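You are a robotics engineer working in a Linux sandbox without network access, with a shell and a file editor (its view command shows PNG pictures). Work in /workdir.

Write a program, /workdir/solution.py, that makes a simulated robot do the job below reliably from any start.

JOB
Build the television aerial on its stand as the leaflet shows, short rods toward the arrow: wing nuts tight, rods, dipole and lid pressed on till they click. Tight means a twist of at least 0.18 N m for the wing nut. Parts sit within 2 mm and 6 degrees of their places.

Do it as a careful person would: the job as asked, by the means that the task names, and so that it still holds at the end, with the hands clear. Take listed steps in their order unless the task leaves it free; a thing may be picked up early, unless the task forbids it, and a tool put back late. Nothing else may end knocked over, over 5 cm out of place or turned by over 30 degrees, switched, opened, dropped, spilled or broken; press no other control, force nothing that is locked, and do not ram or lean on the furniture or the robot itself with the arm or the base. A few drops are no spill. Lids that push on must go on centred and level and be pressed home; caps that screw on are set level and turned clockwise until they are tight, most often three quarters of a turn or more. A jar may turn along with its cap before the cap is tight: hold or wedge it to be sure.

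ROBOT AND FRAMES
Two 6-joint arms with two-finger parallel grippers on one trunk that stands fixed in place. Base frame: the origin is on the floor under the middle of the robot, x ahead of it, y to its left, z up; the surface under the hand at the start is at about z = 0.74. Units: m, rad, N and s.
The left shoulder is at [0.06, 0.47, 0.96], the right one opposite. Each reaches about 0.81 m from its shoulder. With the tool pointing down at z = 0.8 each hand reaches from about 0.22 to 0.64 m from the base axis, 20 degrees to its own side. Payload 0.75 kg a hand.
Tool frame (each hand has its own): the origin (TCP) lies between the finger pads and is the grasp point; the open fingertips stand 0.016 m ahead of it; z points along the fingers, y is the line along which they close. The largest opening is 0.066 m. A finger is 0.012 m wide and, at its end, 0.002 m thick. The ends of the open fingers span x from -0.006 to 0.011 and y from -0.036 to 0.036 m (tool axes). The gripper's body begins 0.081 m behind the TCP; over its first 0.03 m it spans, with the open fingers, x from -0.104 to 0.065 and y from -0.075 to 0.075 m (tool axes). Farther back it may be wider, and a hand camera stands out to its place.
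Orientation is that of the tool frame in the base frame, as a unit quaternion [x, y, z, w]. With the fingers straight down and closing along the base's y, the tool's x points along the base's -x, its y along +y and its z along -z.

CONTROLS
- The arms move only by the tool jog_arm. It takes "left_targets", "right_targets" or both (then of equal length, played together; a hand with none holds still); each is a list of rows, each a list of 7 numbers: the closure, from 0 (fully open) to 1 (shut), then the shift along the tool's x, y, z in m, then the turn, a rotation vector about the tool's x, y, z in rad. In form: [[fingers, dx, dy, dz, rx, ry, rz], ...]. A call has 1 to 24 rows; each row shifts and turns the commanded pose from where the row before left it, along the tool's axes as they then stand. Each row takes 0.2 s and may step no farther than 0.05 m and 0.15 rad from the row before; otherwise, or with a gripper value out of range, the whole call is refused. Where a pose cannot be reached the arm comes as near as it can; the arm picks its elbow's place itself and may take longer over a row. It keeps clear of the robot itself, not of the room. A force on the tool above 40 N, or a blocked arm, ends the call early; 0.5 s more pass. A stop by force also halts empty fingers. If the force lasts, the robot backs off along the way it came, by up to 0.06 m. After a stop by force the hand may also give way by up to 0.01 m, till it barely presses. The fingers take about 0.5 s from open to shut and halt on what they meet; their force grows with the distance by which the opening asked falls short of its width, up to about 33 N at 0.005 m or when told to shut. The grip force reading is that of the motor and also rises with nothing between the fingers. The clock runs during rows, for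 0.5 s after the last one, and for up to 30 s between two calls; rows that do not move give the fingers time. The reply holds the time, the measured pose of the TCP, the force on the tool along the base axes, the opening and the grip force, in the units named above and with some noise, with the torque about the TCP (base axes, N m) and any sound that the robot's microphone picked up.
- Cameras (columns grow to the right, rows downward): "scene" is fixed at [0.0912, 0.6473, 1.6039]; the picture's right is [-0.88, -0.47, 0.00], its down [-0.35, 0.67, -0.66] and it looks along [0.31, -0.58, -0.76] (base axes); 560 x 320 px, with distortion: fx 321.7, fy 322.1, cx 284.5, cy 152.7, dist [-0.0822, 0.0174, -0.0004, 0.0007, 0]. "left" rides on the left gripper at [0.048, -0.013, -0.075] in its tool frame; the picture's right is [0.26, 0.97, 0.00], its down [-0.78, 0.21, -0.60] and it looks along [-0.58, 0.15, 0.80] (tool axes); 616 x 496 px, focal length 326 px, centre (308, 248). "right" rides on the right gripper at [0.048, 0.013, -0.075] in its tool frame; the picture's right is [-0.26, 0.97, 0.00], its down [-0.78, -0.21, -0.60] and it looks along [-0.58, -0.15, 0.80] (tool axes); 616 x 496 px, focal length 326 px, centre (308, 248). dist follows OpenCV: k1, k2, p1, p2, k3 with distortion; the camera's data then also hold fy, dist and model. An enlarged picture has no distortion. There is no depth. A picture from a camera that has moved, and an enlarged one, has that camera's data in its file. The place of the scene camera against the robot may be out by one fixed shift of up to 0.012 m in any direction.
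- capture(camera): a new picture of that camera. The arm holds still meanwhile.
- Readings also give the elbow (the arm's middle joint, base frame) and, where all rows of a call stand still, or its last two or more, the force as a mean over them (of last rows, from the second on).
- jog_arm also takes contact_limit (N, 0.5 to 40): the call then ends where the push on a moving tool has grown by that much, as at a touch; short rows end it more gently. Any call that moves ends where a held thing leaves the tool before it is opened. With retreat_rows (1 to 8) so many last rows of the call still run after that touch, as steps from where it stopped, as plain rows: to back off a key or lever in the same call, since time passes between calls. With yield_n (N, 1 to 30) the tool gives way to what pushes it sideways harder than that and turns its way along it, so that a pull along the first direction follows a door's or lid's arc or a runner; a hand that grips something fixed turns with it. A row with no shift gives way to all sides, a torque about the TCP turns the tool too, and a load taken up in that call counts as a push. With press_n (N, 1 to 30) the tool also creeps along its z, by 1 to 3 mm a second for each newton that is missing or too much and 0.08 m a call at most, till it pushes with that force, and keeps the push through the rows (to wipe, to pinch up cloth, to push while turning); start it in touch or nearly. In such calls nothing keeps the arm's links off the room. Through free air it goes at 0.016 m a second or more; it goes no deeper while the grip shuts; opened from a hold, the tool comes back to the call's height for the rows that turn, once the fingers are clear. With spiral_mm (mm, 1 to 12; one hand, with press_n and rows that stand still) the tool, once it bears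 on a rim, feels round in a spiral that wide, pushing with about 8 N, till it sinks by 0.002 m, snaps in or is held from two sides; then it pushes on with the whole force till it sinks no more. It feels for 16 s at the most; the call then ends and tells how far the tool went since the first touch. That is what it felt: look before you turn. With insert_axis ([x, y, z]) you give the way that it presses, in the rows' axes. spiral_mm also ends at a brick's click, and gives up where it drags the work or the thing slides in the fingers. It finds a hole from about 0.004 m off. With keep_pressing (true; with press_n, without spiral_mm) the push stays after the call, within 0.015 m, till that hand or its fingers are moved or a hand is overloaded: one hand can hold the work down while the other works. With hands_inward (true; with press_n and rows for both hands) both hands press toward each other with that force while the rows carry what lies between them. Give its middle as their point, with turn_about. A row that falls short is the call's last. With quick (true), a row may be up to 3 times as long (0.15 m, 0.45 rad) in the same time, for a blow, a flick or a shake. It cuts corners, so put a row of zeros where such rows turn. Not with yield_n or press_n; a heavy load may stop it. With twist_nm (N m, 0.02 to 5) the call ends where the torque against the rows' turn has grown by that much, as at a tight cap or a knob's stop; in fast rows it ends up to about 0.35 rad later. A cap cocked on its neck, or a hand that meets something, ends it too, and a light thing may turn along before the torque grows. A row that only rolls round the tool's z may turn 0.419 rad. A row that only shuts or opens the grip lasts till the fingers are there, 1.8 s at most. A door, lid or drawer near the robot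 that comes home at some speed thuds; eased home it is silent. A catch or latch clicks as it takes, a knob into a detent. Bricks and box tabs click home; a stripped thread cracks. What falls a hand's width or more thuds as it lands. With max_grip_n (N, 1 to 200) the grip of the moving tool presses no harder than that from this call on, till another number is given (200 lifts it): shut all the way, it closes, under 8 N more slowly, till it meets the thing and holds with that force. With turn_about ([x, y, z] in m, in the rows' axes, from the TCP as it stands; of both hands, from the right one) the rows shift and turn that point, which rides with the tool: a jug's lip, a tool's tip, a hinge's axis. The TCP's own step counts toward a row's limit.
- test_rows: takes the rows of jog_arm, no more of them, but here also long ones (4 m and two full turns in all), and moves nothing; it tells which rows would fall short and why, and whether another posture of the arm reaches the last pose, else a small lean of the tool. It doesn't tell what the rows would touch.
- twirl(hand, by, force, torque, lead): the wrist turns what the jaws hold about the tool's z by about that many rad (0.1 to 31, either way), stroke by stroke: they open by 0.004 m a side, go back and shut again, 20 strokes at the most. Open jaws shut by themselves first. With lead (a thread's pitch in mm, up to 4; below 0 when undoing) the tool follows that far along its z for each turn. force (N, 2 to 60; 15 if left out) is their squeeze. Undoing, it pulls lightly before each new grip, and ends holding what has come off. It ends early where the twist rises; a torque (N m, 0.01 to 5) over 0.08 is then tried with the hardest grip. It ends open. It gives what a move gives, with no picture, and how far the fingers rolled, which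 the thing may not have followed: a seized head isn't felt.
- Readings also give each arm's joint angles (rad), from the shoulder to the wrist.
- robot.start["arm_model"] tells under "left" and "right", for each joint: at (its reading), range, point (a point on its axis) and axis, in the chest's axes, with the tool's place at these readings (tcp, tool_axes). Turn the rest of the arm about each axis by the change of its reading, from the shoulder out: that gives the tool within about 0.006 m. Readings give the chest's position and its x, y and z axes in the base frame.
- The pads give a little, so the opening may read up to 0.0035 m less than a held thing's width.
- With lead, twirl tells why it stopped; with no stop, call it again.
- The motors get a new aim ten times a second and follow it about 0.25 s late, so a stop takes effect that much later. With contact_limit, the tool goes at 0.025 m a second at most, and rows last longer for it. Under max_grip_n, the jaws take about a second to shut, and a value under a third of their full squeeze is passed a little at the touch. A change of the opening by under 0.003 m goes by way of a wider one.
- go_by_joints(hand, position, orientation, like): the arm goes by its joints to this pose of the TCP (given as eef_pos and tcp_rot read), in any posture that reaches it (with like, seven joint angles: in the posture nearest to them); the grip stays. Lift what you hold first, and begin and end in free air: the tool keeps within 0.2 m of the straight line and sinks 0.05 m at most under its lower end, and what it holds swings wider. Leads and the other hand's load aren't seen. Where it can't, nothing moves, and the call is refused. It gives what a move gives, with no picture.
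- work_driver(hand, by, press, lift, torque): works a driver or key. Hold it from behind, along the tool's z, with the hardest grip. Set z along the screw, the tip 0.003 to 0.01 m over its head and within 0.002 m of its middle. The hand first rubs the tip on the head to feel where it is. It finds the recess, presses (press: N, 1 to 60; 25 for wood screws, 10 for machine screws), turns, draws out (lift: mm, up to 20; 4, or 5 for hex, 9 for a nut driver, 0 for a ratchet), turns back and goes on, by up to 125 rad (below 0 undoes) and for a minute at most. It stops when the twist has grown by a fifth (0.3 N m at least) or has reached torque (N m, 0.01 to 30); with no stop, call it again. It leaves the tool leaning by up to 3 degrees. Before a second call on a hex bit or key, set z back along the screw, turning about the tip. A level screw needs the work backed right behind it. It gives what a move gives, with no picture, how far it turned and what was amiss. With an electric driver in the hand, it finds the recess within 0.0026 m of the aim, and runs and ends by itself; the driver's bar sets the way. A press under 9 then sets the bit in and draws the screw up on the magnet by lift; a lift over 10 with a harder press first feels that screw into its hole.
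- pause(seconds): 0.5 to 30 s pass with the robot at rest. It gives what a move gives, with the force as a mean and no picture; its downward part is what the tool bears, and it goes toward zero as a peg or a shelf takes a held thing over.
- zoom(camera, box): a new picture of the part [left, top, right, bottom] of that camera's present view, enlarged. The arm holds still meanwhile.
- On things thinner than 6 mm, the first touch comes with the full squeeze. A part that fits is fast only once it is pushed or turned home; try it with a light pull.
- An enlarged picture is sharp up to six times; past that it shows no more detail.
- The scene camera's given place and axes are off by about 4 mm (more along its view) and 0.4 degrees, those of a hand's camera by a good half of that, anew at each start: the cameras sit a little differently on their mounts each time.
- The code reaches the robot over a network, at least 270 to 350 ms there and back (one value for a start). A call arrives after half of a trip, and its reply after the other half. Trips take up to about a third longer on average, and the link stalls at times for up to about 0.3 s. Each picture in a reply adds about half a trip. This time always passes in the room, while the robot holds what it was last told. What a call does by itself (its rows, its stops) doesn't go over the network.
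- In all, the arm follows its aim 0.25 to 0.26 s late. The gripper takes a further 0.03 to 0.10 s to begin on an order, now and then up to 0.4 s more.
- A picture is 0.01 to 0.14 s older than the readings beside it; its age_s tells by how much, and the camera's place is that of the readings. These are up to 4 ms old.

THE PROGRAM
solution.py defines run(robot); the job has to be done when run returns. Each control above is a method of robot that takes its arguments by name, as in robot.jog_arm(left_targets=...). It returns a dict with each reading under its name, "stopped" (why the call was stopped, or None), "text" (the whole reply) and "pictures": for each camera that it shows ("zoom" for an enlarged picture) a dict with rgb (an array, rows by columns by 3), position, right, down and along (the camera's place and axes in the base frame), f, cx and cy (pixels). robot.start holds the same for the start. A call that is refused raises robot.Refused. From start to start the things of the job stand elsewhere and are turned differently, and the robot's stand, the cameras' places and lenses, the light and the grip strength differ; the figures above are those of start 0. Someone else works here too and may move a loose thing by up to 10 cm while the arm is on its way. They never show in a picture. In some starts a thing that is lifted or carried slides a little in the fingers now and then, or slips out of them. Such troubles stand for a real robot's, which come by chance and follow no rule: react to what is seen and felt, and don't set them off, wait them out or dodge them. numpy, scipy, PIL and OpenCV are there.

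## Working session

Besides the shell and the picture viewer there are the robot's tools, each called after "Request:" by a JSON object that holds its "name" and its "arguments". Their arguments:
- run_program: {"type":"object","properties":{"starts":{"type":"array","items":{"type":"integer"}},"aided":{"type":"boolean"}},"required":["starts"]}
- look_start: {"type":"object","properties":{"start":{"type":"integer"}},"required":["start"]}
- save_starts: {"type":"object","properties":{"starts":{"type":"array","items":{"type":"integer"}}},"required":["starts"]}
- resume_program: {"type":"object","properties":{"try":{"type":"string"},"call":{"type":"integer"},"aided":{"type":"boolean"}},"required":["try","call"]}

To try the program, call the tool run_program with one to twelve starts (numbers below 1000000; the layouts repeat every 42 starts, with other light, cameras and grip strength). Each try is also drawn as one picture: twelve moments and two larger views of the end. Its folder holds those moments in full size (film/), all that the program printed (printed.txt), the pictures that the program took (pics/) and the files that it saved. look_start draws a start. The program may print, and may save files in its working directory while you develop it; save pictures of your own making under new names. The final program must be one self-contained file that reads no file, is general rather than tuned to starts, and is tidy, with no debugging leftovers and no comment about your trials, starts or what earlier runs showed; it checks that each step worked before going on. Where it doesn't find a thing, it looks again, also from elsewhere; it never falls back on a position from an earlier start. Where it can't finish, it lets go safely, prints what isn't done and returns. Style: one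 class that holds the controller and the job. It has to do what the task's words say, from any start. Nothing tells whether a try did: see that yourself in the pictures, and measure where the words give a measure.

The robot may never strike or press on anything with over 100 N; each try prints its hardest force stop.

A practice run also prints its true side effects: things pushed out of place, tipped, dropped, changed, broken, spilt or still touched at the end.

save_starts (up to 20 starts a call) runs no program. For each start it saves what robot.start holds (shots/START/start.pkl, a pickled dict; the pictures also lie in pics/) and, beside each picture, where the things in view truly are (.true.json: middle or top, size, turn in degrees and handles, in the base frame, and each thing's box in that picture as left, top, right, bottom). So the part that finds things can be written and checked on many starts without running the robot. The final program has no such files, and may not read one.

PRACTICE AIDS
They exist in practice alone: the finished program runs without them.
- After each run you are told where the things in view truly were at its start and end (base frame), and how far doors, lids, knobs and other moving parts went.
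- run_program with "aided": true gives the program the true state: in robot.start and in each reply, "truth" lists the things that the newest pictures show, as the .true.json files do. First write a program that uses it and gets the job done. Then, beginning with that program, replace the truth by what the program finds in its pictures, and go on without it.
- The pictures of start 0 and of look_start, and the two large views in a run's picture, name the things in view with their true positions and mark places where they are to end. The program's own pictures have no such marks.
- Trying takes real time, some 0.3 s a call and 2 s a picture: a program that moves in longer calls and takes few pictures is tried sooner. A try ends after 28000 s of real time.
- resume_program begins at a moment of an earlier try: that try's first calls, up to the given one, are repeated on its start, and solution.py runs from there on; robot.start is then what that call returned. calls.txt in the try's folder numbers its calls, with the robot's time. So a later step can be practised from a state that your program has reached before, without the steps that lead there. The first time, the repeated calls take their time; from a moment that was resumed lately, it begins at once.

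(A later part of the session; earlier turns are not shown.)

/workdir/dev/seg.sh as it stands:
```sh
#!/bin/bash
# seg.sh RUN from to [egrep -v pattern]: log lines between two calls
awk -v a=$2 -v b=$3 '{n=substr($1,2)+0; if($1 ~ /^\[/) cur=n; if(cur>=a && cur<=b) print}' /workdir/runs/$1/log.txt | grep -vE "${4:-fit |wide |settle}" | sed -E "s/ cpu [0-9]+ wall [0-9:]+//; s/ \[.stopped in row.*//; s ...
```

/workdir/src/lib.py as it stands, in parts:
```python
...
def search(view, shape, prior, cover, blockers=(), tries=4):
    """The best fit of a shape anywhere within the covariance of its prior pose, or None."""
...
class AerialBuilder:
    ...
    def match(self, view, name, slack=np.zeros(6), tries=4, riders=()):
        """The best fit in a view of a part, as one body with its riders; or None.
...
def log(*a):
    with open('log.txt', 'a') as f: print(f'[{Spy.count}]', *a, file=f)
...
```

```bash
cd /workdir; cat dev/story.sh dev/sg.sh dev/pk.py; for s in 0 1 2 9 10 12 15; do echo "== $s"; grep -E "SETBACK|GAVE UP|REFASTEN" runs/037_start$s/log.txt | cut -c1-110 | head -24; done
```

```text
#!/bin/bash
# story.sh RUN [from to]: the main events of a run
grep -E "WAY|CLEARING|take |CHECKPOINT|SETBACK|PECK|NUT|SCREW|PLACED|accepted|reply|GAVE|mount |LAYOUT" runs/$1/log.txt | sed -E 's/ cpu [0-9]+ wall [0-9:]+//; s/CHECKPOINT/CP/; s/ \[.stopped in row.*//; s/; the commanded pose is now the measured one//' | awk -v a=${2:-0} -v b=${3:-99999} '{n=substr($1,2)+0; if(n>=a && n<=b) print}' | cut -c1-${W:-150}
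#!/bin/bash
# compact variant of seg.sh
W=400 bash /workdir/dev/seg.sh "$@" | sed -E "s/ M \[[^]]*\]//; s/ lag \[[^]]*\]//; s/ w ([0-9.]+) [0-9.]+/ w\1/; s/, 'foot_top_z'.*//; s/, /,/g; s/reply jog_arm None//; s/(room -?[0-9.]{6})[0-9]+/\1/" | cut -c1-${WW:-130}
# pairs PECK estimates with truth tilts
import re,glob,sys,collections
import numpy as np
rows=collections.defaultdict(list)
for f in sorted(glob.glob(f'/workdir/runs/{sys.argv[1]}_*/log.txt')):
    L=open(f).read().split('\n'); seen=set()
    for i,l in enumerate(L):
        m=re.match(r'\[(\d+)\] mount (.*) (left|right) cost',l)
        if m: hand=m[3]; first=True
        m=re.search(r'lean (\d+) room',l)
        if m: lean=int(m[1])
        m=re.match(r'\[(\d+)\] PECK ([a-z]+)( \d)? \[(.*?)\] \[(.*?)\] (\w+) (\S+)',l)
        if m:
            T=[]
            for x in L[i+1:i+5]:
                if 'TRUTH' not in x: break
                T.append(eval(x[x.index('{'):]))
            est=np.array(m[5].split(),float)
            if T and first: rows[m[2]].append((f.split('start')[1].split('/')[0],m[1],hand[0],lean,max(t['tilt'] for t in T),round(float(np.hypot(*est[3:5])),1),m[6][0],est[2]))
            first=False
for k in sys.argv[2:]:
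    print(k); print('  '.join(f'{r[0]}/{r[1]}{r[2]} L{r[3]} t{r[4]}~{r[5]:.0f} h{r[7]:.0f}{r[6]}' for r in rows[k]))
== 0
[125] SETBACK RuntimeError('there is no way to take the clamp') 
[129] SETBACK RuntimeError('there is no way to take the clamp') 
[133] SETBACK RuntimeError('there is no way to take the clamp') 
[137] SETBACK RuntimeError('there is no way to take the clamp') 
[141] SETBACK RuntimeError('there is no way to take the clamp') 
[145] SETBACK RuntimeError('there is no way to take the clamp') 
[145] GAVE UP clamp
[293] SETBACK RuntimeError('the nut 2 does not get tight') 
[404] SETBACK RuntimeError('the nut 2 does not get tight') 
[490] SETBACK RuntimeError('the nut 2 does not get tight') 
[506] SETBACK RuntimeError('the boom is not where it was') 
[760] SETBACK RuntimeError('the nut 1 does not get tight') 
[962] SETBACK RuntimeError('the place is out of reach') 
[1055] SETBACK RuntimeError('the place is out of reach') 
[1055] SETBACK ValueError('min() iterable argument is empty') Traceback (most recent call last):
[1055] SETBACK ValueError('min() iterable argument is empty') Traceback (most recent call last):
[1055] SETBACK ValueError('min() iterable argument is empty') Traceback (most recent call last):
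[1055] GAVE UP nut
[1106] SETBACK RuntimeError('the hand was stopped on its way') 
[1124] SETBACK RuntimeError('the fingers have missed the nut 3') 
[1149] SETBACK RuntimeError('the fingers have missed the nut 1') 
[1338] SETBACK RuntimeError('the hand was stopped on its way') 
== 1
[617] SETBACK RuntimeError('the boom is not where it was') 
[795] SETBACK RuntimeError('there is no way to take the nut 3') 
[806] SETBACK RuntimeError('there is no way to take the nut 3') 
[821] SETBACK RuntimeError('there is no way to take the nut 3') 
[835] SETBACK RuntimeError('there is no way to take the nut 3') 
[844] SETBACK RuntimeError('there is no way to take the nut 3') 
[856] SETBACK RuntimeError('there is no way to take the nut 3') 
[856] GAVE UP nut
[963] SETBACK RuntimeError('the balun has not stayed on its seat') 
[1081] SETBACK RuntimeError('the lid sits badly in the fingers') 
[1153] REFASTEN ['lid', 'dipole'] 1
[1174] REFASTEN ['dipole'] 1
[1189] SETBACK RuntimeError('the dipole has not stayed on its seat') 
== 2
[358] SETBACK RuntimeError('the bracket has not stayed on its seat') 
[378] SETBACK RuntimeError('no free way for the hand') 
[696] REFASTEN ['dipole'] 2
[723] REFASTEN [] 2
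[903] REFASTEN ['lid', 'dipole'] 1
[929] REFASTEN ['dipole'] 1
[1071] SETBACK RuntimeError('the reflector 1 has shifted in the fingers') 
[1390] SETBACK RuntimeError('the red 1 does not go on') 
[1529] SETBACK RuntimeError('the red 1 does not go on') 
[1663] SETBACK RuntimeError('the red 1 does not go on') 
== 9
[494] SETBACK RuntimeError('the dipole has not stayed on its seat') 
[574] SETBACK RuntimeError('the balun has not stayed on its seat') 
[626] SETBACK RuntimeError('the balun has not stayed on its seat') 
[660] SETBACK RuntimeError('the balun sits badly in the fingers') 
[802] REFASTEN ['lid', 'dipole'] 1
[826] REFASTEN ['dipole'] 1
[908] SETBACK RuntimeError('the reflector 2 has shifted in the fingers') 
[1327] SETBACK RuntimeError('the green 2 does not go on') 
[1355] SETBACK RuntimeError('the fingers have missed the green 2') 
[1369] SETBACK RuntimeError('the fingers have missed the green 2') 
[1389] SETBACK RuntimeError('the fingers have missed the green 2') 
[1404] SETBACK RuntimeError('the fingers have missed the green 2') 
[1418] SETBACK RuntimeError('the fingers have missed the green 2') 
[1418] GAVE UP green
[1555] SETBACK RuntimeError('the green 1 does not go on') 
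[1658] SETBACK RuntimeError('the green 1 has shifted in the fingers') 
[1805] SETBACK RuntimeError('the green 1 does not go on') 
== 10
[141] SETBACK RuntimeError('the hand was stopped on its way') 
[320] SETBACK RuntimeError('the fingers have missed the clamp') 
[453] SETBACK RuntimeError('no clamp is to be found') 
[530] SETBACK RuntimeError('the fingers have missed the clamp') 
[554] SETBACK RuntimeError('the fingers have missed the clamp') 
[576] SETBACK RuntimeError('the fingers have missed the clamp') 
[660] SETBACK RuntimeError('the fingers have missed the clamp') 
[660] GAVE UP clamp
[857] SETBACK RuntimeError('the nut 1 does not get tight') 
[928] SETBACK RuntimeError('the nut 1 does not get tight') 
== 12
[614] SETBACK RuntimeError('the balun has not stayed on its seat') 
[642] SETBACK RuntimeError('the balun has not stayed on its seat') 
[659] SETBACK RuntimeError('the balun sits badly in the fingers') 
[752] REFASTEN ['lid', 'dipole'] 1
[779] REFASTEN ['dipole'] 1
[782] SETBACK RuntimeError('the dipole has not stayed on its seat') 
[944] SETBACK RuntimeError('the reflector 2 has shifted in the fingers') 
[950] SETBACK RuntimeError('the reflector 2 has turned in the fingers') 
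[987] SETBACK RuntimeError('no free way for the hand') 
[1011] SETBACK RuntimeError('the reflector 2 has shifted in the fingers') 
[1075] SETBACK RuntimeError('the reflector 2 has shifted in the fingers') 
[1230] SETBACK RuntimeError('the reflector 2 has shifted in the fingers') 
[1232] GAVE UP reflector
[1386] SETBACK RuntimeError('the reflector 2 does not go on') 
[1416] SETBACK RuntimeError('the fingers have missed the reflector 2') 
[1430] SETBACK RuntimeError('the fingers have missed the reflector 2') 
== 15
[757] SETBACK RuntimeError('no free way for the hand') 
[1042] SETBACK RuntimeError('the fingers have missed the red 1') 
[1057] SETBACK RuntimeError('the fingers have missed the red 1') 
[1225] SETBACK RuntimeError('the red 1 does not go on') 
[1251] SETBACK RuntimeError('the fingers have missed the red 1') 
[1271] SETBACK RuntimeError('the fingers have missed the red 1') 
[1292] SETBACK RuntimeError('the fingers have missed the red 1') 
[1292] GAVE UP red
[1576] SETBACK RuntimeError('the green 2 sits badly in the fingers') 
```

```bash
cd /workdir; WW=150 bash dev/sg.sh 037_start9 440 665 "settle|travel|vantages|doubt|relaxed|fit |wide " | head -120
```

```text
[444] NUT nut 2 0.8 True
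[445] TRUTH {'aerial stand',[0.46,0.013,0.803],-90.0,0
[445] TRUTH {'wing nut',[0.46,0.048,0.859],71.0,0
[445] TRUTH {'wing nut',[0.461,0.287,0.86],166.0,0
[445] TRUTH {'wing nut',[0.46,-0.002,0.859],72.0,0
[445] CHECKPOINT done nut 2 t 909.1
[445] WAY dipole left 3.6 direct (0,0)
[449] take dipole left change [0.8 -0.1 0.3 -0.3 0.5 -0.5] opening 0.059 lean 41 False
[454] grasp error [-0.3 0.8 -0.1 0.1 0.3 -0.3]
[455] gripped F [-1.5,4.1,1.7] w0.0427 tool [354.2 -121.7 776.3]
[457] in hand 1 deeper -0.2
[457] mount dipole left cost 1.4 ['boom']
[466] CHECKPOINT hover dipole t 967.3
[466] in hand 2 deeper 0.1
[471] lower [0.1 0.2 8.4 0.5 0.4 -0.1] F [-1.8,0.4,1.1] w0.0427 tool [449.3 147.8 876.9]
[472] lower [-0. -0.1 8.3 0.3 0.3 -0.1] F [-3.1,1.6,3.7] w0.0427 tool [449.6 147.6 876.8]
[473] lower [-0.1 -0.3 8. 0.2 0.4 -0.] F [-3.9,1.8,5.8] w0.0427 tool [449.7 147.6 876.5]
[474] lower [-0.7 0.2 1.7 0.6 0.2 -0.2] F [-0.2,-1.5,3.3] w0.0427 tool [449.4 146.9 870.3]
[475]  ['heard: snap']
[475] lower [-0.8 0.1 0.5 0.5 0.2 -0.2] F [-5.0,0.2,5.3] w0.0427 tool [449.5 146.9 869.1]
[475] PECK dipole [0. 0.] [-0.8 0.1 0.5 0.5 0.2 -0.2] True 0.0
[476] TRUTH {'folded dipole',[0.461,0.148,0.853],90.0,3
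[478]  ['heard: pop']
[480] CHECKPOINT set dipole t 983.5
[481] PLACED dipole True [-0.2 -0.5 0.2 -0.5 0.2 0.3] False 1
[482] TRUTH {'folded dipole',[0.46,0.147,0.852],90.0,0
[482] PRESS HOME dipole ('left',np.float64(0.6))
[490]  ['heard: snap']
[492]  ['heard: pop']
[494] SETBACK RuntimeError('the dipole has not stayed on its seat') 
[494] WAY dipole left 0.6 direct (0,0)
[496] take dipole left change [0.4 0.5 0.4 0.4 -0.2 -0.2] opening 0.066 lean 8 False
[500] grasp error [0.3 -0.3 0. -0.1 -0.3 -0.1]
[501] gripped F [0.2,-2.0,3.9] w0.053 tool [458.7 142.8 870.4]
[503] in hand 0 deeper 0.7
[503] mount dipole left cost 0.1 ['boom']
[508] CHECKPOINT hover dipole t 1032.8
[508] in hand 0 deeper 0.7
[510] lower [-0. -0.5 13.1 -0.1 0.6 -0.2] F [0.0,0.0,0.9] w0.053 tool [459.2 144.1 883.4]
[511] lower [0.5 0.4 6.2 0.4 0.2 0.2] F [-2.5,1.6,0.0] w0.053 tool [458.7 144.4 876.5]
[512] lower [0.8 0.5 5. 0.5 0.1 0.2] F [-4.4,3.8,2.4] w0.053 tool [458.6 144.6 875.2]
[513] lower [-0.4 0.1 3.4 0.5 0.3 0.2] F [-3.5,-0.3,3.7] w0.053 tool [459.1 143.5 873.6]
[514] lower [-1.1 0.3 0.5 0.4 0.2 0.5] F [-1.6,0.7,4.1] w0.053 tool [458.9 142.8 870.8]
[515]  ['heard: snap']
[515] lower [-1.3 0.5 -0.4 0.5 0. 0.5] F [-7.5,5.4,5.3] w0.053 tool [458.7 142.4 869.8]
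[515] PECK dipole [0. 0.] [-1.3 0.5 -0.4 0.5 0. 0.5] True 0.0
[516] TRUTH {'folded dipole',[0.46,0.147,0.852],90.0,0
[521] CHECKPOINT set dipole t 1048.5
[522] PLACED dipole True [-0.1 0. -0.1 0.5 -0.3 0.9] True 0
[523] TRUTH {'folded dipole',[0.46,0.147,0.852],90.0,0
[523] CHECKPOINT done dipole t 1048.5
[523] WAY balun right 4.1 staged (0,0)
[528] take balun right change [-0.8 1.2 0.9 -0.9 -1.4 0.5] opening 0.03 lean 15 False
[534] grasp error [-2.8 -1.1 -3.9 0.4 -0.3 0.1]
[535] gripped F [-1.7,-1.4,4.3] w0.0138 tool [583.5 -148.3 780.4]
[540] SET DOWN balun True True [300. -9.6 749.1] yaw 150.1 up [0. 0.] lean 15
[545] WAY balun left 0.0 direct (0,0)
[550] take balun left change [1. -1.6 -0.5 1.1 -0.3 0.] opening 0.035 lean 1 False
[555] grasp error [0.6 0.9 -2.5 -0.2 0.4 0.]
[556] gripped F [-2.1,5.6,1.3] w0.0192 tool [299.7 -4.1 778.1]
[558] in hand 3 deeper -2.4
[558] mount balun left cost 0.0 ['dipole','boom']
[563] CHECKPOINT hover balun t 1137.7
[563] in hand 4 deeper -0.7
[564] lower [1.1 0.4 8.7 0.6 -1.5 0.1] F [0.9,-1.3,2.9] w0.0192 tool [458. 150.7 897.9]
[565] lower [0.4 -0.3 6.9 0.5 -1.4 0.1] F [-3.3,1.5,5.3] w0.0192 tool [458.7 150. 896.1]
[566] lower [-0.1 0.7 2.1 1.1 -1.3 -0.2] F [-3.3,2.8,4.5] w0.0191 tool [458. 149.6 891.4]
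[567] lower [-0.8 -0.1 1.7 1. -1.2 -0.2] F [-0.8,1.0,7.2] w0.0191 tool [458.7 149. 890.9]
[567] PECK balun [0. 0.] [-0.8 -0.1 1.7 1. -1.2 -0.2] False 0.0
[568] TRUTH {'balun board',[0.461,0.147,0.87],90.0,0
[572] CHECKPOINT set balun t 1148.8
[573] PLACED balun True [2.7 1.4 -8. 3.8 -0.8 0.9] False 0
[574] TRUTH {'balun board',[0.461,0.147,0.87],90.0,0
[574] SETBACK RuntimeError('the balun has not stayed on its seat') 
[574] WAY balun left 0.8 direct (0,0)
[577] take balun left change [-6.3 -3.5 1.1 -9.1 2.6 -2.2] opening 0.035 lean 6 False
[582] grasp error [-1.1 -0.6 -0.9 -0.2 -0.4 -0.1]
[583] gripped F [-10.5,2.6,11.7] w0.0197 tool [459.2 138. 878.2]
[584]  ['heard: pop']
[585] in hand 6 deeper 10.7
[588] SET DOWN balun True False [274.9 40.2 749.1] yaw -119.9 up [0. 0.] lean 5
[597] spot [269. 52.] view 1 0.5 ['balun 0.32 t3']
[597] accepted balun 0.32 [275.7 38. 739.9] yaw 61.3 up [-2.2 2.7] 0 low 737
[597] WAY balun left 0.0 direct (0,0)
[600] take balun left change [1.6 1.1 8.2 2.1 -0.5 -0.4] opening 0.035 lean 1 False
[604] grasp error [0.1 0. -0.6 0.2 0. -0.3]
[605] gripped F [-1.6,1.8,4.1] w0.0188 tool [273.7 36.5 775.3]
[607] in hand 1 deeper -0.4
[607] mount balun left cost 0.0 ['dipole','boom']
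[611] CHECKPOINT hover balun t 1221.9
[611] in hand 6 deeper 3.2
[616] lower [0.3 -0.9 9.2 -0.5 5.5 -0.2] F [-3.1,1.8,1.5] w0.0187 tool [462. 145.1 895.6]
[617] lower [-0.8 -0.1 3.4 -0. 5.5 -0.1] F [-1.9,1.3,0.9] w0.0187 tool [461.4 144. 889.7]
[618] lower [-1.2 -0.4 3. -0.1 5.6 0.1] F [-3.4,1.4,3.9] w0.0187 tool [461.6 143.6 889.3]
[619]  ['heard: snap']
[619] lower [-1.2 0.6 2.8 0.2 5.6 0.1] F [-8.2,6.7,7.3] w0.0187 tool [460.7 143.6 889.2]
[619] PECK balun [0. 0.] [-1.2 0.6 2.8 0.2 5.6 0.1] True 0.0
[620] TRUTH {'balun board',[0.462,0.147,0.87],-90.0,2
[624] CHECKPOINT set balun t 1237.2
[625] PLACED balun True [-2.8 -1.2 -5. -0.6 -3.5 -0.5] True 0
[626] TRUTH {'balun board',[0.461,0.147,0.87],-90.0,0
[626] SETBACK RuntimeError('the balun has not stayed on its seat') 
[626] WAY balun left 0.7 direct (0,0)
[628] take balun left change [-0.1 0.5 0.2 -1.2 -1.3 1.2] opening 0.035 lean 5 False
[633] grasp error [-0.8 -0.2 0.8 -0.8 -0.6 -0.1]
[634]  ['heard: pop']
[634] gripped F [-1.1,0.3,1.4] w0.0188 tool [459.8 139.6 883.2]
[636] in hand 2 deeper 7.5
[638] SET DOWN balun True False [274.9 40.3 749.1] yaw 120.1 up [0. 0.] lean 3
[647] spot [288. 42.] view 1 0.72 ['balun 0.59 t5','balun 0.37 t174']
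[647] accepted balun 0.59 [276.8 42.4 748.1] yaw 119.7 up [4.2 0.4] 1 low 745
[647] WAY balun left 0.0 direct (0,0)
[649] take balun left change [0.6 1.1 -0.3 -0.6 0.4 0.2] opening 0.035 lean 0 False
[653] grasp error [0.3 -1. 0.7 -0.2 0. -0.1]
[654] gripped F [1.0,-1.2,6.1] w0.019 tool [277.1 39.1 774.5]
[656] in hand 2 deeper 1.2
[656] mount balun left cost 0.0 ['dipole','boom']
[660] CHECKPOINT hover balun t 1298.1
[660] in hand 6 deeper 10.0
[660] SETBACK RuntimeError('the balun sits badly in the fingers') 
```

```bash
cd /workdir; cat > dev/pops.py <<'EOF'
import re,glob,sys
for d in sorted(glob.glob(f'/workdir/runs/{sys.argv[1]}_*')):
    L=open(d+'/log.txt').read().split('\n'); T={int(l.split()[0]):l for l in open(d+'/trace.txt')}
    for i,l in enumerate(L):
        if 'heard' in l and 'pop' in l:
            n=int(l[1:l.index(']')])
            prev=[x for x in L[max(i-40,0):i] if re.search('PECK|PRESS HOME|take |SCREW|lower|push|relaxed|gripped|mount ',x)][-1]
            print(d.split('start')[1],n,l[l.index('heard'):][:28],'| after',prev[:34])
            for k in (n-1,n):
                m=re.match(r'\d+ (\w+) (\{.*?\}) (\S+) (\[.*?\]) (\[.*?\]) (\[.*?\]) (\[.*?\]) (\S+)',T[k])
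                if m: print('      ',k,m[1][:7],re.sub("'|_targets",'',m[2]),m[4],'F',m[6],m[8])
EOF
python3 dev/pops.py 037 | cut -c1-140
```

```text
1 897 heard: pop'] | after [896]    relaxed F [-1.4, 0.4, -0.
       896 jog_arm {left: 2} [0.4906, 0.1415, 0.865] F [-1.4, 0.4, -0.5] 0.0432
       897 jog_arm {left: 1} [0.4909, 0.1415, 0.8651] F [1.1, -2.1, -0.9] 0.0624
1 947 heard: pop'] | after [946]    relaxed F [0.5, 0.0, -1.6
       946 jog_arm {left: 2} [0.4911, 0.1378, 0.8864] F [0.5, 0.0, -1.6] 0.0139
       947 jog_arm {left: 2} [0.4916, 0.1374, 0.8978] F [-1.6, 2.5, -2.3] 0.0139
1 1143 heard: snap, pop'] | after [1142] push F [0.4, -1.2, 7.7] M [
       1142 jog_arm {left: 2} [0.5028, 0.141, 0.9007] F [0.4, -1.2, 7.7] 0.0002
       1143 jog_arm {left: 2} [0.5027, 0.1409, 0.8999] F [0.1, -1.1, 11.3] 0.0002
1 1187 heard: pop'] | after [1177] PRESS HOME dipole ('left', 
       1186 jog_arm {left: 1} [0.4904, 0.1412, 0.8655] F [-7.7, 8.3, 3.6] 0.0435
       1187 jog_arm {left: 2} [0.4904, 0.1413, 0.8655] F [-0.9, 1.9, 1.3] 0.0435
1 1220 heard: pop'] | after [1219]    relaxed F [-1.0, 1.1, -1
       1219 jog_arm {left: 2} [0.4888, 0.1414, 0.8659] F [-1.0, 1.1, -1.5] 0.0436
       1220 jog_arm {left: 1} [0.489, 0.1413, 0.8662] F [-2.3, 2.6, -1.6] 0.0623
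12 652 heard: pop'] | after [645] take balun right change [ 8.
       651 jog_arm {right: 1} [0.4487, -0.1119, 0.8863] F [2.1, 2.0, 2.1] 0.0349
       652 jog_arm {right: 1} [0.4489, -0.1125, 0.8853] F [-3.9, -4.6, -0.4] 0.0188
12 746 heard: snap, pop'] | after [745] push F [3.8, 3.2, 9.8] M [0.
       745 jog_arm {right: 2} [0.4447, -0.1096, 0.9029] F [3.8, 3.2, 9.8] 0.0
       746 jog_arm {right: 2} [0.4439, -0.1093, 0.9022] F [2.3, 1.5, 13.6] 0.0
12 791 heard: pop'] | after [790] gripped F [-1.0, -2.3, 1.2] 
       790 jog_arm {right: 1} [0.4487, -0.1105, 0.8708] F [-1.0, -2.3, 1.2] 0.0532
       791 jog_arm {right: 1} [0.4488, -0.1102, 0.8712] F [-3.7, -3.3, -8.2] 0.0533
12 793 heard: pop'] | after [792] mount dipole right cost 0.3 
       793 jog_arm {right: 3, quick: True} [0.4445, -0.1098, 0.9083] F [0.2, -0.7, -4.0] 0.0532
14 855 heard: pop'] | after [854]    relaxed F [-0.7, 1.0, -1.
       854 jog_arm {left: 2} [0.4797, 0.098, 0.8642] F [-0.7, 1.0, -1.0] 0.0426
       855 jog_arm {left: 1} [0.4801, 0.0983, 0.8645] F [1.6, -1.5, -0.3] 0.0631
14 1294 heard: pop'] | after [1292] PECK red 2 [0. 0.] [-0.2 -0
       1294 jog_arm {left: 2} [0.4894, 0.036, 0.8697] F [-1.0, 1.2, 1.8] 0.013
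14 1447 heard: pop'] | after [1446]    relaxed F [4.7, 0.6, 4.4
       1446 jog_arm {right: 2} [0.5039, -0.3265, 0.8705] F [4.7, 0.6, 4.4] 0.0129
       1447 jog_arm {right: 1} [0.5036, -0.3266, 0.8703] F [4.1, 0.6, 1.1] 0.0319
15 666 heard: pop'] | after [665]    relaxed F [-3.2, 0.9, 1.5
       665 jog_arm {left: 2} [0.4818, 0.1256, 0.8669] F [-3.2, 0.9, 1.5] 0.043
       666 jog_arm {left: 1} [0.4823, 0.1263, 0.8669] F [-0.7, 0.9, -1.2] 0.0625
15 918 heard: pop'] | after [917]    relaxed F [-1.6, 2.5, -2.
       917 jog_arm {left: 2} [0.4837, 0.1944, 0.9175] F [-1.6, 2.5, -2.4] 0.0086
       918 jog_arm {left: 1} [0.4832, 0.1937, 0.9177] F [-0.5, 0.1, -0.6] 0.0275
17 726 heard: pop'] | after [725]    relaxed F [-4.3, 0.2, -0.
       725 jog_arm {left: 2} [0.4927, 0.321, 0.9147] F [-4.3, 0.2, -0.6] 0.0085
       726 jog_arm {left: 1} [0.4933, 0.321, 0.9151] F [-0.5, -0.1, -0.9] 0.0275
17 781 heard: pop'] | after [780]    relaxed F [0.5, -1.1, 2.9
       780 jog_arm {left: 2} [0.4425, 0.2953, 0.9484] F [0.5, -1.1, 2.9] 0.0083
       781 jog_arm {left: 3} [0.44, 0.2964, 0.9645] F [-0.6, 0.3, -3.3] 0.0083
17 928 heard: pop'] | after [927]    relaxed F [2.6, -1.9, 0.1
       927 jog_arm {left: 2} [0.4649, 0.1881, 0.8679] F [2.6, -1.9, 0.1] 0.013
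       928 jog_arm {left: 1} [0.4642, 0.1883, 0.8679] F [1.7, -0.2, 0.9] 0.0319
17 1003 heard: pop'] | after [1002]    relaxed F [-2.3, -3.2, -
       1002 jog_arm {right: 2} [0.4605, -0.0141, 0.8604] F [-2.3, -3.2, -0.1] 0.0128
       1003 jog_arm {right: 1} [0.4609, -0.0136, 0.8603] F [1.4, 2.6, 0.8] 0.0319
17 1113 heard: pop'] | after [1112]    relaxed F [-3.0, -2.5, -
       1112 jog_arm {right: 2} [0.4842, -0.0657, 0.8639] F [-3.0, -2.5, -1.6] 0.0087
       1113 jog_arm {right: 1} [0.485, -0.0649, 0.8659] F [-4.8, -4.2, -1.9] 0.0273
19 617 heard: pop'] | after [616] push F [6.8, -3.8, 12.1] M [
       616 jog_arm {left: 2} [0.5042, 0.1968, 0.8992] F [6.8, -3.8, 12.1] 0.0
       617 jog_arm {left: 2} [0.5025, 0.1971, 0.8997] F [-4.8, 2.3, -2.3] 0.0
19 911 heard: pop'] | after [910]    relaxed F [-2.9, 0.7, 0.6
       910 jog_arm {left: 2} [0.5333, 0.301, 0.8818] F [-2.9, 0.7, 0.6] 0.0086
       911 jog_arm {left: 1} [0.5334, 0.301, 0.8818] F [-0.6, 0.4, 0.5] 0.0278
19 950 heard: pop'] | after [948] PECK reflector 3 [0. 0.] [ 0
       950 jog_arm {left: 2} [0.5366, 0.274, 0.9162] F [-4.1, 1.1, 0.9] 0.0085
19 1087 heard: pop'] | after [1086]    relaxed F [2.7, 3.8, 0.9
       1086 jog_arm {right: 2} [0.5044, 0.0038, 0.8638] F [2.7, 3.8, 0.9] 0.0131
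       1087 jog_arm {right: 1} [0.5043, 0.0037, 0.8639] F [3.6, 6.0, -0.2] 0.0323
19 1233 heard: pop'] | after [1232]    relaxed F [-6.1, -3.4, -
       1232 jog_arm {right: 2} [0.5107, -0.2165, 0.8684] F [-6.1, -3.4, -5.7] 0.0131
       1233 jog_arm {right: 1} [0.5112, -0.2162, 0.8687] F [2.1, 1.3, 0.6] 0.0317
2 635 heard: pop'] | after [634]    relaxed F [1.6, -1.8, -1.
       634 jog_arm {left: 2} [0.4626, 0.2444, 0.8691] F [1.6, -1.8, -1.7] 0.0531
       635 jog_arm {left: 3} [0.4629, 0.2443, 0.8905] F [-0.3, 0.1, -3.8] 0.0531
2 659 heard: pop'] | after [658]    relaxed F [2.7, -2.5, -4.
       658 jog_arm {left: 2} [0.4626, 0.2451, 0.8661] F [2.7, -2.5, -4.2] 0.0531
       659 jog_arm {left: 3} [0.4635, 0.2454, 0.8866] F [0.6, 0.5, -4.3] 0.0531
2 901 heard: pop'] | after [900] push F [5.6, -2.6, 10.0] M [
       900 jog_arm {left: 2} [0.4605, 0.2464, 0.8996] F [5.6, -2.6, 10.0] 0.0
       901 jog_arm {left: 2} [0.4604, 0.2464, 0.8997] F [2.8, -1.0, 3.7] 0.0
2 1228 heard: pop'] | after [1226] PECK red 2 [0. 0.] [ 0.4 -0
       1228 jog_arm {left: 2} [0.465, 0.1892, 0.8681] F [-2.2, 1.9, -1.0] 0.0127
2 1798 heard: pop'] | after [1797]    relaxed F [3.6, -6.4, 2.
       1797 jog_arm {left: 2} [0.4546, 0.0456, 0.8686] F [3.6, -6.4, 2.9] 0.0129
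       1798 jog_arm {left: 3} [0.4546, 0.0455, 0.8851] F [0.3, -0.4, -2.4] 0.0129
5 963 heard: pop'] | after [961] PECK reflector 2 [0. 0.] [-0
       963 jog_arm {left: 2} [0.4896, 0.2475, 0.8834] F [-2.6, 1.4, -1.7] 0.0086
5 1066 heard: pop'] | after [1065]    relaxed F [7.5, -3.1, 3.
       1065 jog_arm {left: 2} [0.4877, 0.218, 0.9203] F [7.5, -3.1, 3.2] 0.0084
       1066 jog_arm {left: 1} [0.4874, 0.2182, 0.9203] F [1.8, -0.8, -0.4] 0.0275
5 1206 heard: pop'] | after [1205]    relaxed F [-0.5, -2.4, -
       1205 jog_arm {right: 2} [0.4523, -0.0537, 0.8677] F [-0.5, -2.4, -2.6] 0.0127
       1206 jog_arm {right: 1} [0.4527, -0.053, 0.8676] F [0.1, 0.2, -0.1] 0.0319
7 1065 heard: pop'] | after [1064]    relaxed F [2.1, 0.3, 1.1
       1064 jog_arm {left: 2} [0.496, 0.2623, 0.9512] F [2.1, 0.3, 1.1] 0.0087
       1065 jog_arm {left: 1} [0.496, 0.2621, 0.9512] F [0.4, -0.7, 0.2] 0.0279
7 1165 heard: pop'] | after [1164]    relaxed F [-1.7, -4.7, -
       1164 jog_arm {right: 2} [0.503, 0.0051, 0.8616] F [-1.7, -4.7, -2.0] 0.0127
       1165 jog_arm {right: 1} [0.5034, 0.0049, 0.8621] F [2.3, 3.7, -1.0] 0.032
7 1254 heard: pop'] | after [1252] PECK yellow 1 [0. 0.] [-2.1
       1254 jog_arm {right: 2} [0.501, -0.1036, 0.8676] F [-2.8, -0.8, -1.6] 0.0127
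9 478 heard: pop'] | after [477]    relaxed F [1.1, -1.2, 4.1
       477 jog_arm {left: 2} [0.4435, 0.1344, 0.8724] F [1.1, -1.2, 4.1] 0.0427
       478 jog_arm {left: 1} [0.4437, 0.1343, 0.8725] F [1.6, -2.0, -0.2] 0.0629
9 492 heard: pop'] | after [491]    relaxed F [-0.5, -1.6, -6
       491 jog_arm {left: 2} [0.4588, 0.1388, 0.8704] F [-0.5, -1.6, -6.7] 0.0529
       492 jog_arm {left: 2} [0.4587, 0.1392, 0.8715] F [0.7, -1.8, -0.9] 0.0529
9 584 heard: pop'] | after [583] gripped F [-10.5, 2.6, 11.7]
       583 jog_arm {left: 1} [0.4595, 0.1334, 0.8799] F [-10.5, 2.6, 11.7] 0.0197
       584 jog_arm {left: 1} [0.4641, 0.1349, 0.8867] F [-4.9, 4.0, -0.6] 0.0191
9 634 heard: pop'] | after [628] take balun left change [-0.1
       633 jog_arm {left: 1} [0.461, 0.1349, 0.8849] F [0.6, -1.4, 1.0] 0.0348
       634 jog_arm {left: 1} [0.4603, 0.1355, 0.8842] F [-1.1, 0.3, 1.4] 0.0188
9 792 heard: snap, pop'] | after [791] push F [2.4, -1.5, 11.3] M [
       791 jog_arm {left: 2} [0.4595, 0.1413, 0.9011] F [2.4, -1.5, 11.3] 0.0
       792 jog_arm {left: 2} [0.4593, 0.1415, 0.9002] F [0.3, -0.4, 12.3] 0.0
9 1013 heard: pop'] | after [1012]    relaxed F [-2.9, 1.2, -1
       1012 jog_arm {left: 2} [0.4358, 0.1909, 0.9555] F [-2.9, 1.2, -1.0] 0.0086
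       1013 jog_arm {left: 1} [0.4358, 0.1908, 0.9557] F [-0.6, -0.4, -1.7] 0.0276
9 1148 heard: pop'] | after [1147]    relaxed F [-0.6, 0.0, -2
       1147 jog_arm {right: 2} [0.4641, -0.1057, 0.8714] F [-0.6, 0.0, -2.1] 0.0129
       1148 jog_arm {right: 1} [0.4644, -0.1059, 0.8714] F [-1.1, -0.4, -0.2] 0.032
```

```bash
cd /workdir; cat > dev/pops2.py <<'EOF'
import re,glob,sys
import numpy as np
rows=[]
for d in sorted(glob.glob(f'/workdir/runs/{sys.argv[1]}_*')):
    L=open(d+'/log.txt').read().split('\n'); T={int(l.split()[0]):l for l in open(d+'/trace.txt')}
    pops={int(l[1:l.index(']')]) for l in L if 'heard' in l and 'pop' in l}
    for i,l in enumerate(L):
        m=re.match(r'\[(\d+)\] PECK ([a-z]+)( \d)? \[(.*?)\] \[(.*?)\] True',l)
        if m and m[2]!='balun':
            n=int(m[1]); tilt=max([eval(x[x.index('{'):])['tilt'] for x in L[i+1:i+4] if 'TRUTH' in x],default=-1)
            def P(k):
                mm=re.match(r'\d+ (\w+) (\{.*?\}) (\S+) (\[.*?\]) (\[.*?\]) (\[.*?\]) (\[.*?\]) (\S+)',T[k]); return mm and (np.array(eval(mm[4])),np.array(eval(mm[6])),float(mm[8]),np.array(eval(mm[7])))
            w=P(n)[2]; k=n+2
            while P(k) and P(k)[2]<w+0.003: k+=1
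            if not P(k): continue
            rows.append((m[2][:3],d.split('start')[1],n,P(n)[1][2],P(k-1)[1][2],np.hypot(*P(k-1)[1][:2]),(P(k-1)[0]-P(n)[0])[2]*1e3,(P(k)[0]-P(k-1)[0])[2]*1e3,'RELAX' if any(j in pops for j in range(n+1,k)) else 'OPEN' if k in pops else 'BACK' if k+1 in pops else '-',tilt))
rows.sort(key=lambda r:r[4])
for k in range(0,len(rows),2): print(' | '.join(f'{r[0]} {r[1]:>2}/{r[2]:<4} F{r[3]:5.1f}>{r[4]:5.1f} lat{r[5]:3.0f} dz{r[6]:4.1f} {r[7]:4.1f} t{r[9]:<2} {r[8]:5}' for r in rows[k:k+2]))
EOF
python3 dev/pops2.py 037
```

```text
dip  9/515  F  5.3> -6.6 lat 10 dz 0.2  1.3 t0  -     | red  5/1167 F  1.2> -5.9 lat  3 dz-0.5  0.3 t1  -    
dip 12/578  F  7.8> -5.8 lat 12 dz-1.4  0.0 t1  -     | gre 19/1230 F  9.7> -5.7 lat  7 dz 0.1  0.3 t-1 OPEN 
ref 15/958  F  4.3> -5.3 lat 13 dz 0.2  0.0 t2  -     | dip 17/554  F  7.2> -4.7 lat  5 dz 0.1  0.2 t0  -    
ref  2/966  F  4.9> -3.6 lat  7 dz-0.1  0.6 t2  -     | yel  5/1301 F  7.7> -3.3 lat  1 dz-0.2 -0.2 t0  -    
gre  5/1359 F  2.6> -3.3 lat  3 dz-0.4  0.4 t1  -     | yel 14/1356 F  4.0> -2.9 lat  4 dz-0.4  0.2 t2  -    
gre 17/1191 F  7.5> -2.8 lat  1 dz-0.1  0.2 t0  -     | red 14/1326 F 10.1> -2.7 lat  2 dz 0.2 -0.2 t1  -    
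red 15/1023 F  2.8> -2.7 lat  1 dz-0.2 -2.4 t3  -     | red  5/1203 F  7.3> -2.6 lat  2 dz 0.0 -0.1 t2  OPEN 
dip  2/668  F  2.9> -2.5 lat  7 dz 0.1  0.1 t1  -     | ref 15/915  F  7.2> -2.4 lat  3 dz 0.3  0.2 t4  OPEN 
yel 15/1345 F  2.4> -2.4 lat  1 dz 0.2  0.1 t1  -     | gre  7/1295 F  5.0> -2.1 lat  4 dz-0.3 -0.1 t-1 -    
yel  9/1145 F  6.2> -2.1 lat  1 dz 0.1  0.0 t2  OPEN  | red  7/1162 F  4.9> -2.0 lat  5 dz 0.0  0.5 t2  OPEN 
gre 17/1150 F  3.5> -1.7 lat  1 dz-0.2  0.0 t1  -     | ref  5/961  F  4.5> -1.7 lat  3 dz-0.1  0.3 t2  RELAX
yel 17/1110 F  3.4> -1.6 lat  4 dz-0.2  2.0 t5  OPEN  | yel  7/1252 F  9.4> -1.6 lat  3 dz-0.1  0.2 t1  RELAX
dip  1/1217 F  4.9> -1.5 lat  1 dz-0.1  0.3 t1  OPEN  | ref  7/884  F  5.6> -1.3 lat  1 dz 0.1  0.0 t1  -    
yel  9/1186 F  5.3> -1.1 lat  2 dz 0.1 -0.1 t1  -     | dip 14/852  F 14.8> -1.0 lat  1 dz-0.5  0.3 t4  OPEN 
gre 14/1415 F  4.3> -1.0 lat  6 dz-0.1  0.2 t1  -     | ref 15/849  F  1.5> -1.0 lat  1 dz-0.4  0.1 t2  -    
red  2/1226 F  3.8> -1.0 lat  3 dz-0.3  0.2 t2  RELAX | ref  9/1010 F  4.5> -1.0 lat  3 dz 0.1  0.2 t5  OPEN 
red 19/1045 F  3.1> -0.9 lat  1 dz-0.2  0.1 t1  -     | ref  7/1034 F  2.1> -0.8 lat  2 dz-0.1  0.2 t0  -    
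red  9/1118 F  5.6> -0.7 lat  1 dz 0.1  0.1 t2  -     | ref 17/723  F  6.5> -0.6 lat  4 dz 0.2  0.4 t4  OPEN 
red  7/1126 F  5.8> -0.6 lat  4 dz-0.1  0.1 t1  -     | dip  1/894  F  7.5> -0.5 lat  1 dz-0.2  0.1 t2  OPEN 
yel  5/1247 F  7.1> -0.4 lat  7 dz-0.1  0.1 t2  -     | yel 14/1386 F  5.2> -0.3 lat  1 dz-0.3  0.1 t1  -    
dip 19/488  F  5.9> -0.3 lat  2 dz-0.4  0.1 t0  -     | dip  5/785  F  3.8> -0.3 lat  2 dz-0.1 -0.1 t1  -    
gre 19/1199 F  3.8> -0.2 lat  3 dz-0.3  0.0 t-1 -     | ref 14/1086 F  5.6> -0.1 lat  3 dz 0.1  0.1 t2  -    
yel 17/999  F 10.5> -0.1 lat  4 dz-0.1 -0.1 t3  OPEN  | ref  5/1117 F  2.8> -0.1 lat  1 dz-0.1  0.2 t1  -    
yel  7/1205 F  3.2> -0.1 lat  7 dz-0.2  0.0 t2  -     | yel 19/1129 F  2.0>  0.0 lat  5 dz-0.2 -0.2 t3  -    
red 17/925  F  5.0>  0.1 lat  3 dz-0.1  0.0 t4  OPEN  | dip  7/653  F  9.7>  0.4 lat  4 dz-0.5  0.3 t1  -    
gre  7/1326 F  4.3>  0.5 lat  3 dz-0.8  0.0 t-1 -     | ref 19/908  F  5.4>  0.6 lat  3 dz 0.0  0.0 t4  OPEN 
ref 19/992  F  2.0>  0.7 lat  1 dz-0.2  0.1 t3  -     | ref  1/1295 F  4.4>  0.8 lat  1 dz-0.1  0.4 t2  -    
ref  2/995  F  6.5>  0.8 lat  1 dz 0.0  0.0 t2  -     | ref 19/948  F  3.1>  0.9 lat  4 dz 1.7  0.4 t1  RELAX
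red 19/1084 F 10.3>  0.9 lat  5 dz 0.0  0.1 t3  OPEN  | ref  9/943  F  5.0>  1.0 lat  3 dz 0.0  0.1 t2  -    
yel 19/1169 F  4.8>  1.1 lat  6 dz-0.1 -0.2 t1  -     | ref  7/1062 F  3.5>  1.1 lat  2 dz 0.1  0.0 t3  OPEN 
dip 12/806  F  3.7>  1.5 lat 12 dz-0.5  0.2 t0  -     | dip 15/663  F  7.3>  1.5 lat  3 dz 0.1  0.0 t2  OPEN 
red 14/1292 F  6.2>  1.8 lat  2 dz 0.4 -0.3 t1  RELAX | red 17/969  F  8.9>  2.2 lat  4 dz 0.0  0.5 t2  -    
red  9/1084 F 13.5>  2.4 lat  7 dz 0.3  0.0 t0  -     | gre  5/1391 F  5.0>  2.7 lat  3 dz-0.4 -0.2 t0  -    
gre 15/1451 F  4.4>  3.0 lat  4 dz 0.0  0.2 t-1 -     | yel 15/1398 F 10.1>  3.1 lat  1 dz 0.2  0.0 t1  -    
ref  9/972  F  8.3>  3.1 lat  2 dz 0.4  0.1 t1  -     | ref  5/1063 F  3.6>  3.2 lat  8 dz 0.0  0.0 t5  OPEN 
ref  1/1257 F  2.9>  3.3 lat  5 dz-0.2  0.2 t1  -     | ref 14/1055 F  4.0>  3.3 lat  1 dz-0.4  0.0 t0  -    
ref  2/1107 F  5.0>  3.3 lat  1 dz 0.2  0.0 t0  -     | ref 17/692  F  2.0>  3.4 lat  2 dz 0.0 -0.1 t0  -    
ref 12/883  F  4.5>  3.7 lat  2 dz-0.1  0.3 t1  -     | ref 17/819  F  6.4>  3.7 lat  2 dz 0.1  0.1 t1  -    
ref 14/1115 F  3.9>  4.1 lat  7 dz 0.1 -1.9 t0  -     | dip  9/475  F  5.3>  4.1 lat  2 dz 0.2  0.1 t3  OPEN 
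gre 14/1444 F  6.3>  4.4 lat  5 dz 0.1 -0.2 t0  OPEN 
```

```bash
cd /workdir; X="settle|travel|vantages|doubt|relaxed|fit |wide |in hand"; WW=120 bash dev/sg.sh 037_start9 770 850 "$X" | sed -E 's/ w0.0[0-9]* / /' ; echo; WW=120 bash dev/sg.sh 037_start19 598 650 "$X"| sed -E 's/ w0.0[0-9]* / /'
```

```text
[771] lower [-0.5 1.1 6.7 0.6 -1.9 -0.1] F [-5.7,4.9,0.9] tool [458.5 150.9 897.3]
[772] lower [0.2 0.1 5. 0.5 -2.2 0.2] F [-3.5,2.1,0.7] tool [459.4 151.5 895.5]
[773] lower [-0.1 -0.3 3.2 0.5 -2.2 0.2] F [-2.7,2.6,1.3] tool [459.8 151.1 893.7]
[773] PECK lid [0. 1.2] [-0.1 0.9 3.2 0.5 -2.2 0.2] False 3.3
[774] TRUTH {'dipole lid',[0.461,0.147,0.874],-90.0,2
[778] CHECKPOINT set lid t 1496.9
[779] PLACED lid True [-0.1 0.4 2.6 0. -0.3 0.4] False 1
[780] TRUTH {'dipole lid',[0.461,0.147,0.873],-90.0,0
[780] PRESS HOME lid ('left',np.float64(0.0))
[788] push F [-0.3,-0.4,1.5] tool [460.8 144.6 902.9]
[789] push F [-2.8,2.9,2.9] tool [460.2 145.2 901.3]
[790] push F [1.6,-1.9,9.7] tool [460.2 145.3 900.9]
[791] push F [2.4,-1.5,11.3] tool [460.2 145.4 900.7]
[792]  ['heard: snap,pop']
[792] push F [0.3,-0.4,12.3] tool [460. 145.6 899.8]
[793] push F [2.3,-1.8,15.2] tool [459.9 145.4 899.5]
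[794] push F [1.8,-1.4,17.3] tool [459.4 145.5 899.6]
[795] push F [1.9,-2.6,18.5] tool [459. 145.6 899.6]
[796] push F [6.0,-4.9,23.0] tool [458.9 145.6 899.6]
[797] push F [7.5,-7.4,23.7] tool [458. 145.6 899.3]
[798] push F [1.1,-1.6,22.4] tool [457.8 145.8 899.2]
[799] push F [5.0,-4.8,26.9] tool [457.7 145.9 899.2]
[802] CHECKPOINT done lid t 1530.8
[802] REFASTEN ['lid','dipole'] 1
[804] PLACED lid True [0.3 0.5 -0.4 0.3 -0.5 0.2] True 1
[805] TRUTH {'dipole lid',[0.46,0.148,0.872],-90.0,0
[805] PRESS HOME lid ('left',np.float64(0.0))
[812] push F [-1.6,0.2,-2.1] tool [460.9 151. 902.6]
[813] push F [2.2,-1.3,-0.6] tool [461.2 150.8 902.6]
[814] push F [4.0,-3.0,0.2] tool [460.9 151.1 901.9]
[815] push F [6.2,-3.4,4.8] tool [459.7 152. 899.8]
[816] push F [6.4,-4.4,7.2] tool [459.6 152. 899.7]
[817] push F [4.7,-4.4,6.3] tool [459.4 152.1 899.7]
[818] push F [5.6,-5.3,8.8] tool [459.1 152.3 899.5]
[819] push F [6.2,-5.7,11.2] tool [458.7 152.4 899.5]
[820] push F [6.1,-5.1,11.9] tool [458.6 152.3 899.7]
[821] push F [1.8,-3.8,12.1] tool [457.5 152.5 899.6]
[822] push F [7.4,-9.1,15.4] tool [456.8 152.8 899.6]
[823] push F [2.3,-4.1,16.5] tool [455.4 152.9 899.7]
[826] CHECKPOINT done lid t 1569.4
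[826] REFASTEN ['dipole'] 1
[828] PLACED dipole True [0.2 -0.3 0.9 0.2 -0.2 0.1] True 1
[829] TRUTH {'folded dipole',[0.461,0.148,0.853],90.0,0
[829] PRESS HOME dipole ('left',np.float64(0.6))
[837] push F [5.8,-5.4,-0.6] tool [459.5 142.8 872.8]
[838]  ['heard: snap']
[838] push F [7.5,-6.8,0.8] tool [459.3 143.2 872.]
[841] CHECKPOINT done dipole t 1596.5
[841] WAY reflector 2 left 3.0 direct (0,0)
[844] take reflector 2 left change [0.1 0.4 0.3 -0.2 -0.2 -0.8] opening 0.024 lean 15 False

[601] CHECKPOINT set lid t 1298.9
[602] PLACED lid True [-0.3 0.5 2.3 0.5 0.3 -0.1] False 1
[603] TRUTH {'dipole lid',[0.509,0.199,0.873],-90.0,0
[603] PRESS HOME lid ('left',np.float64(0.0))
[612] push F [2.5,-1.7,1.8] tool [506.4 195.9 902.5]
[613] push F [-4.4,2.8,0.7] tool [505.1 196.8 901.]
[614] push F [-2.6,1.3,6.8] tool [505.2 196.8 900.6]
[615] push F [2.7,-2.2,10.0] tool [505.3 197. 900.5]
[616]  ['heard: snap']
[616] push F [6.8,-3.8,12.1] tool [505.1 196.8 899.6]
[617]  ['heard: pop']
[619] CHECKPOINT done lid t 1328.0
[619] REFASTEN ['lid','dipole'] 1
[621] PLACED lid True [-0.1 0.3 0.5 0.6 0. -0.2] True 1
[622] TRUTH {'dipole lid',[0.509,0.199,0.872],-90.0,0
[622] PRESS HOME lid ('left',np.float64(0.0))
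[631] push F [2.1,-1.0,0.6] tool [510.3 201.9 900.6]
[632] push F [-2.4,1.3,1.5] tool [509.3 202.1 899.9]
[633] push F [4.3,-1.8,7.5] tool [509.4 202.1 899.7]
[634] push F [5.0,-3.2,11.7] tool [509.7 202.2 899.5]
[635] push F [3.3,-1.4,13.1] tool [509.4 202.4 899.5]
[636] push F [2.8,-2.1,14.8] tool [509.5 202.3 899.4]
[637] push F [3.1,-2.1,16.7] tool [509.1 202.6 899.4]
[638] push F [7.7,-4.4,19.3] tool [509.2 202.6 899.4]
[639] push F [8.6,-4.4,23.2] tool [508.2 202.6 899.4]
[640] push F [7.8,-5.9,24.8] tool [508.1 202.7 899.4]
[643] CHECKPOINT done lid t 1368.7
[643] REFASTEN ['dipole'] 1
[645] PLACED dipole True [0.3 0.2 -0.8 -0. 0.5 -0.] True 1
[646] TRUTH {'folded dipole',[0.509,0.2,0.852],90.0,0
[646] PRESS HOME dipole ('left',np.float64(0.7))
```

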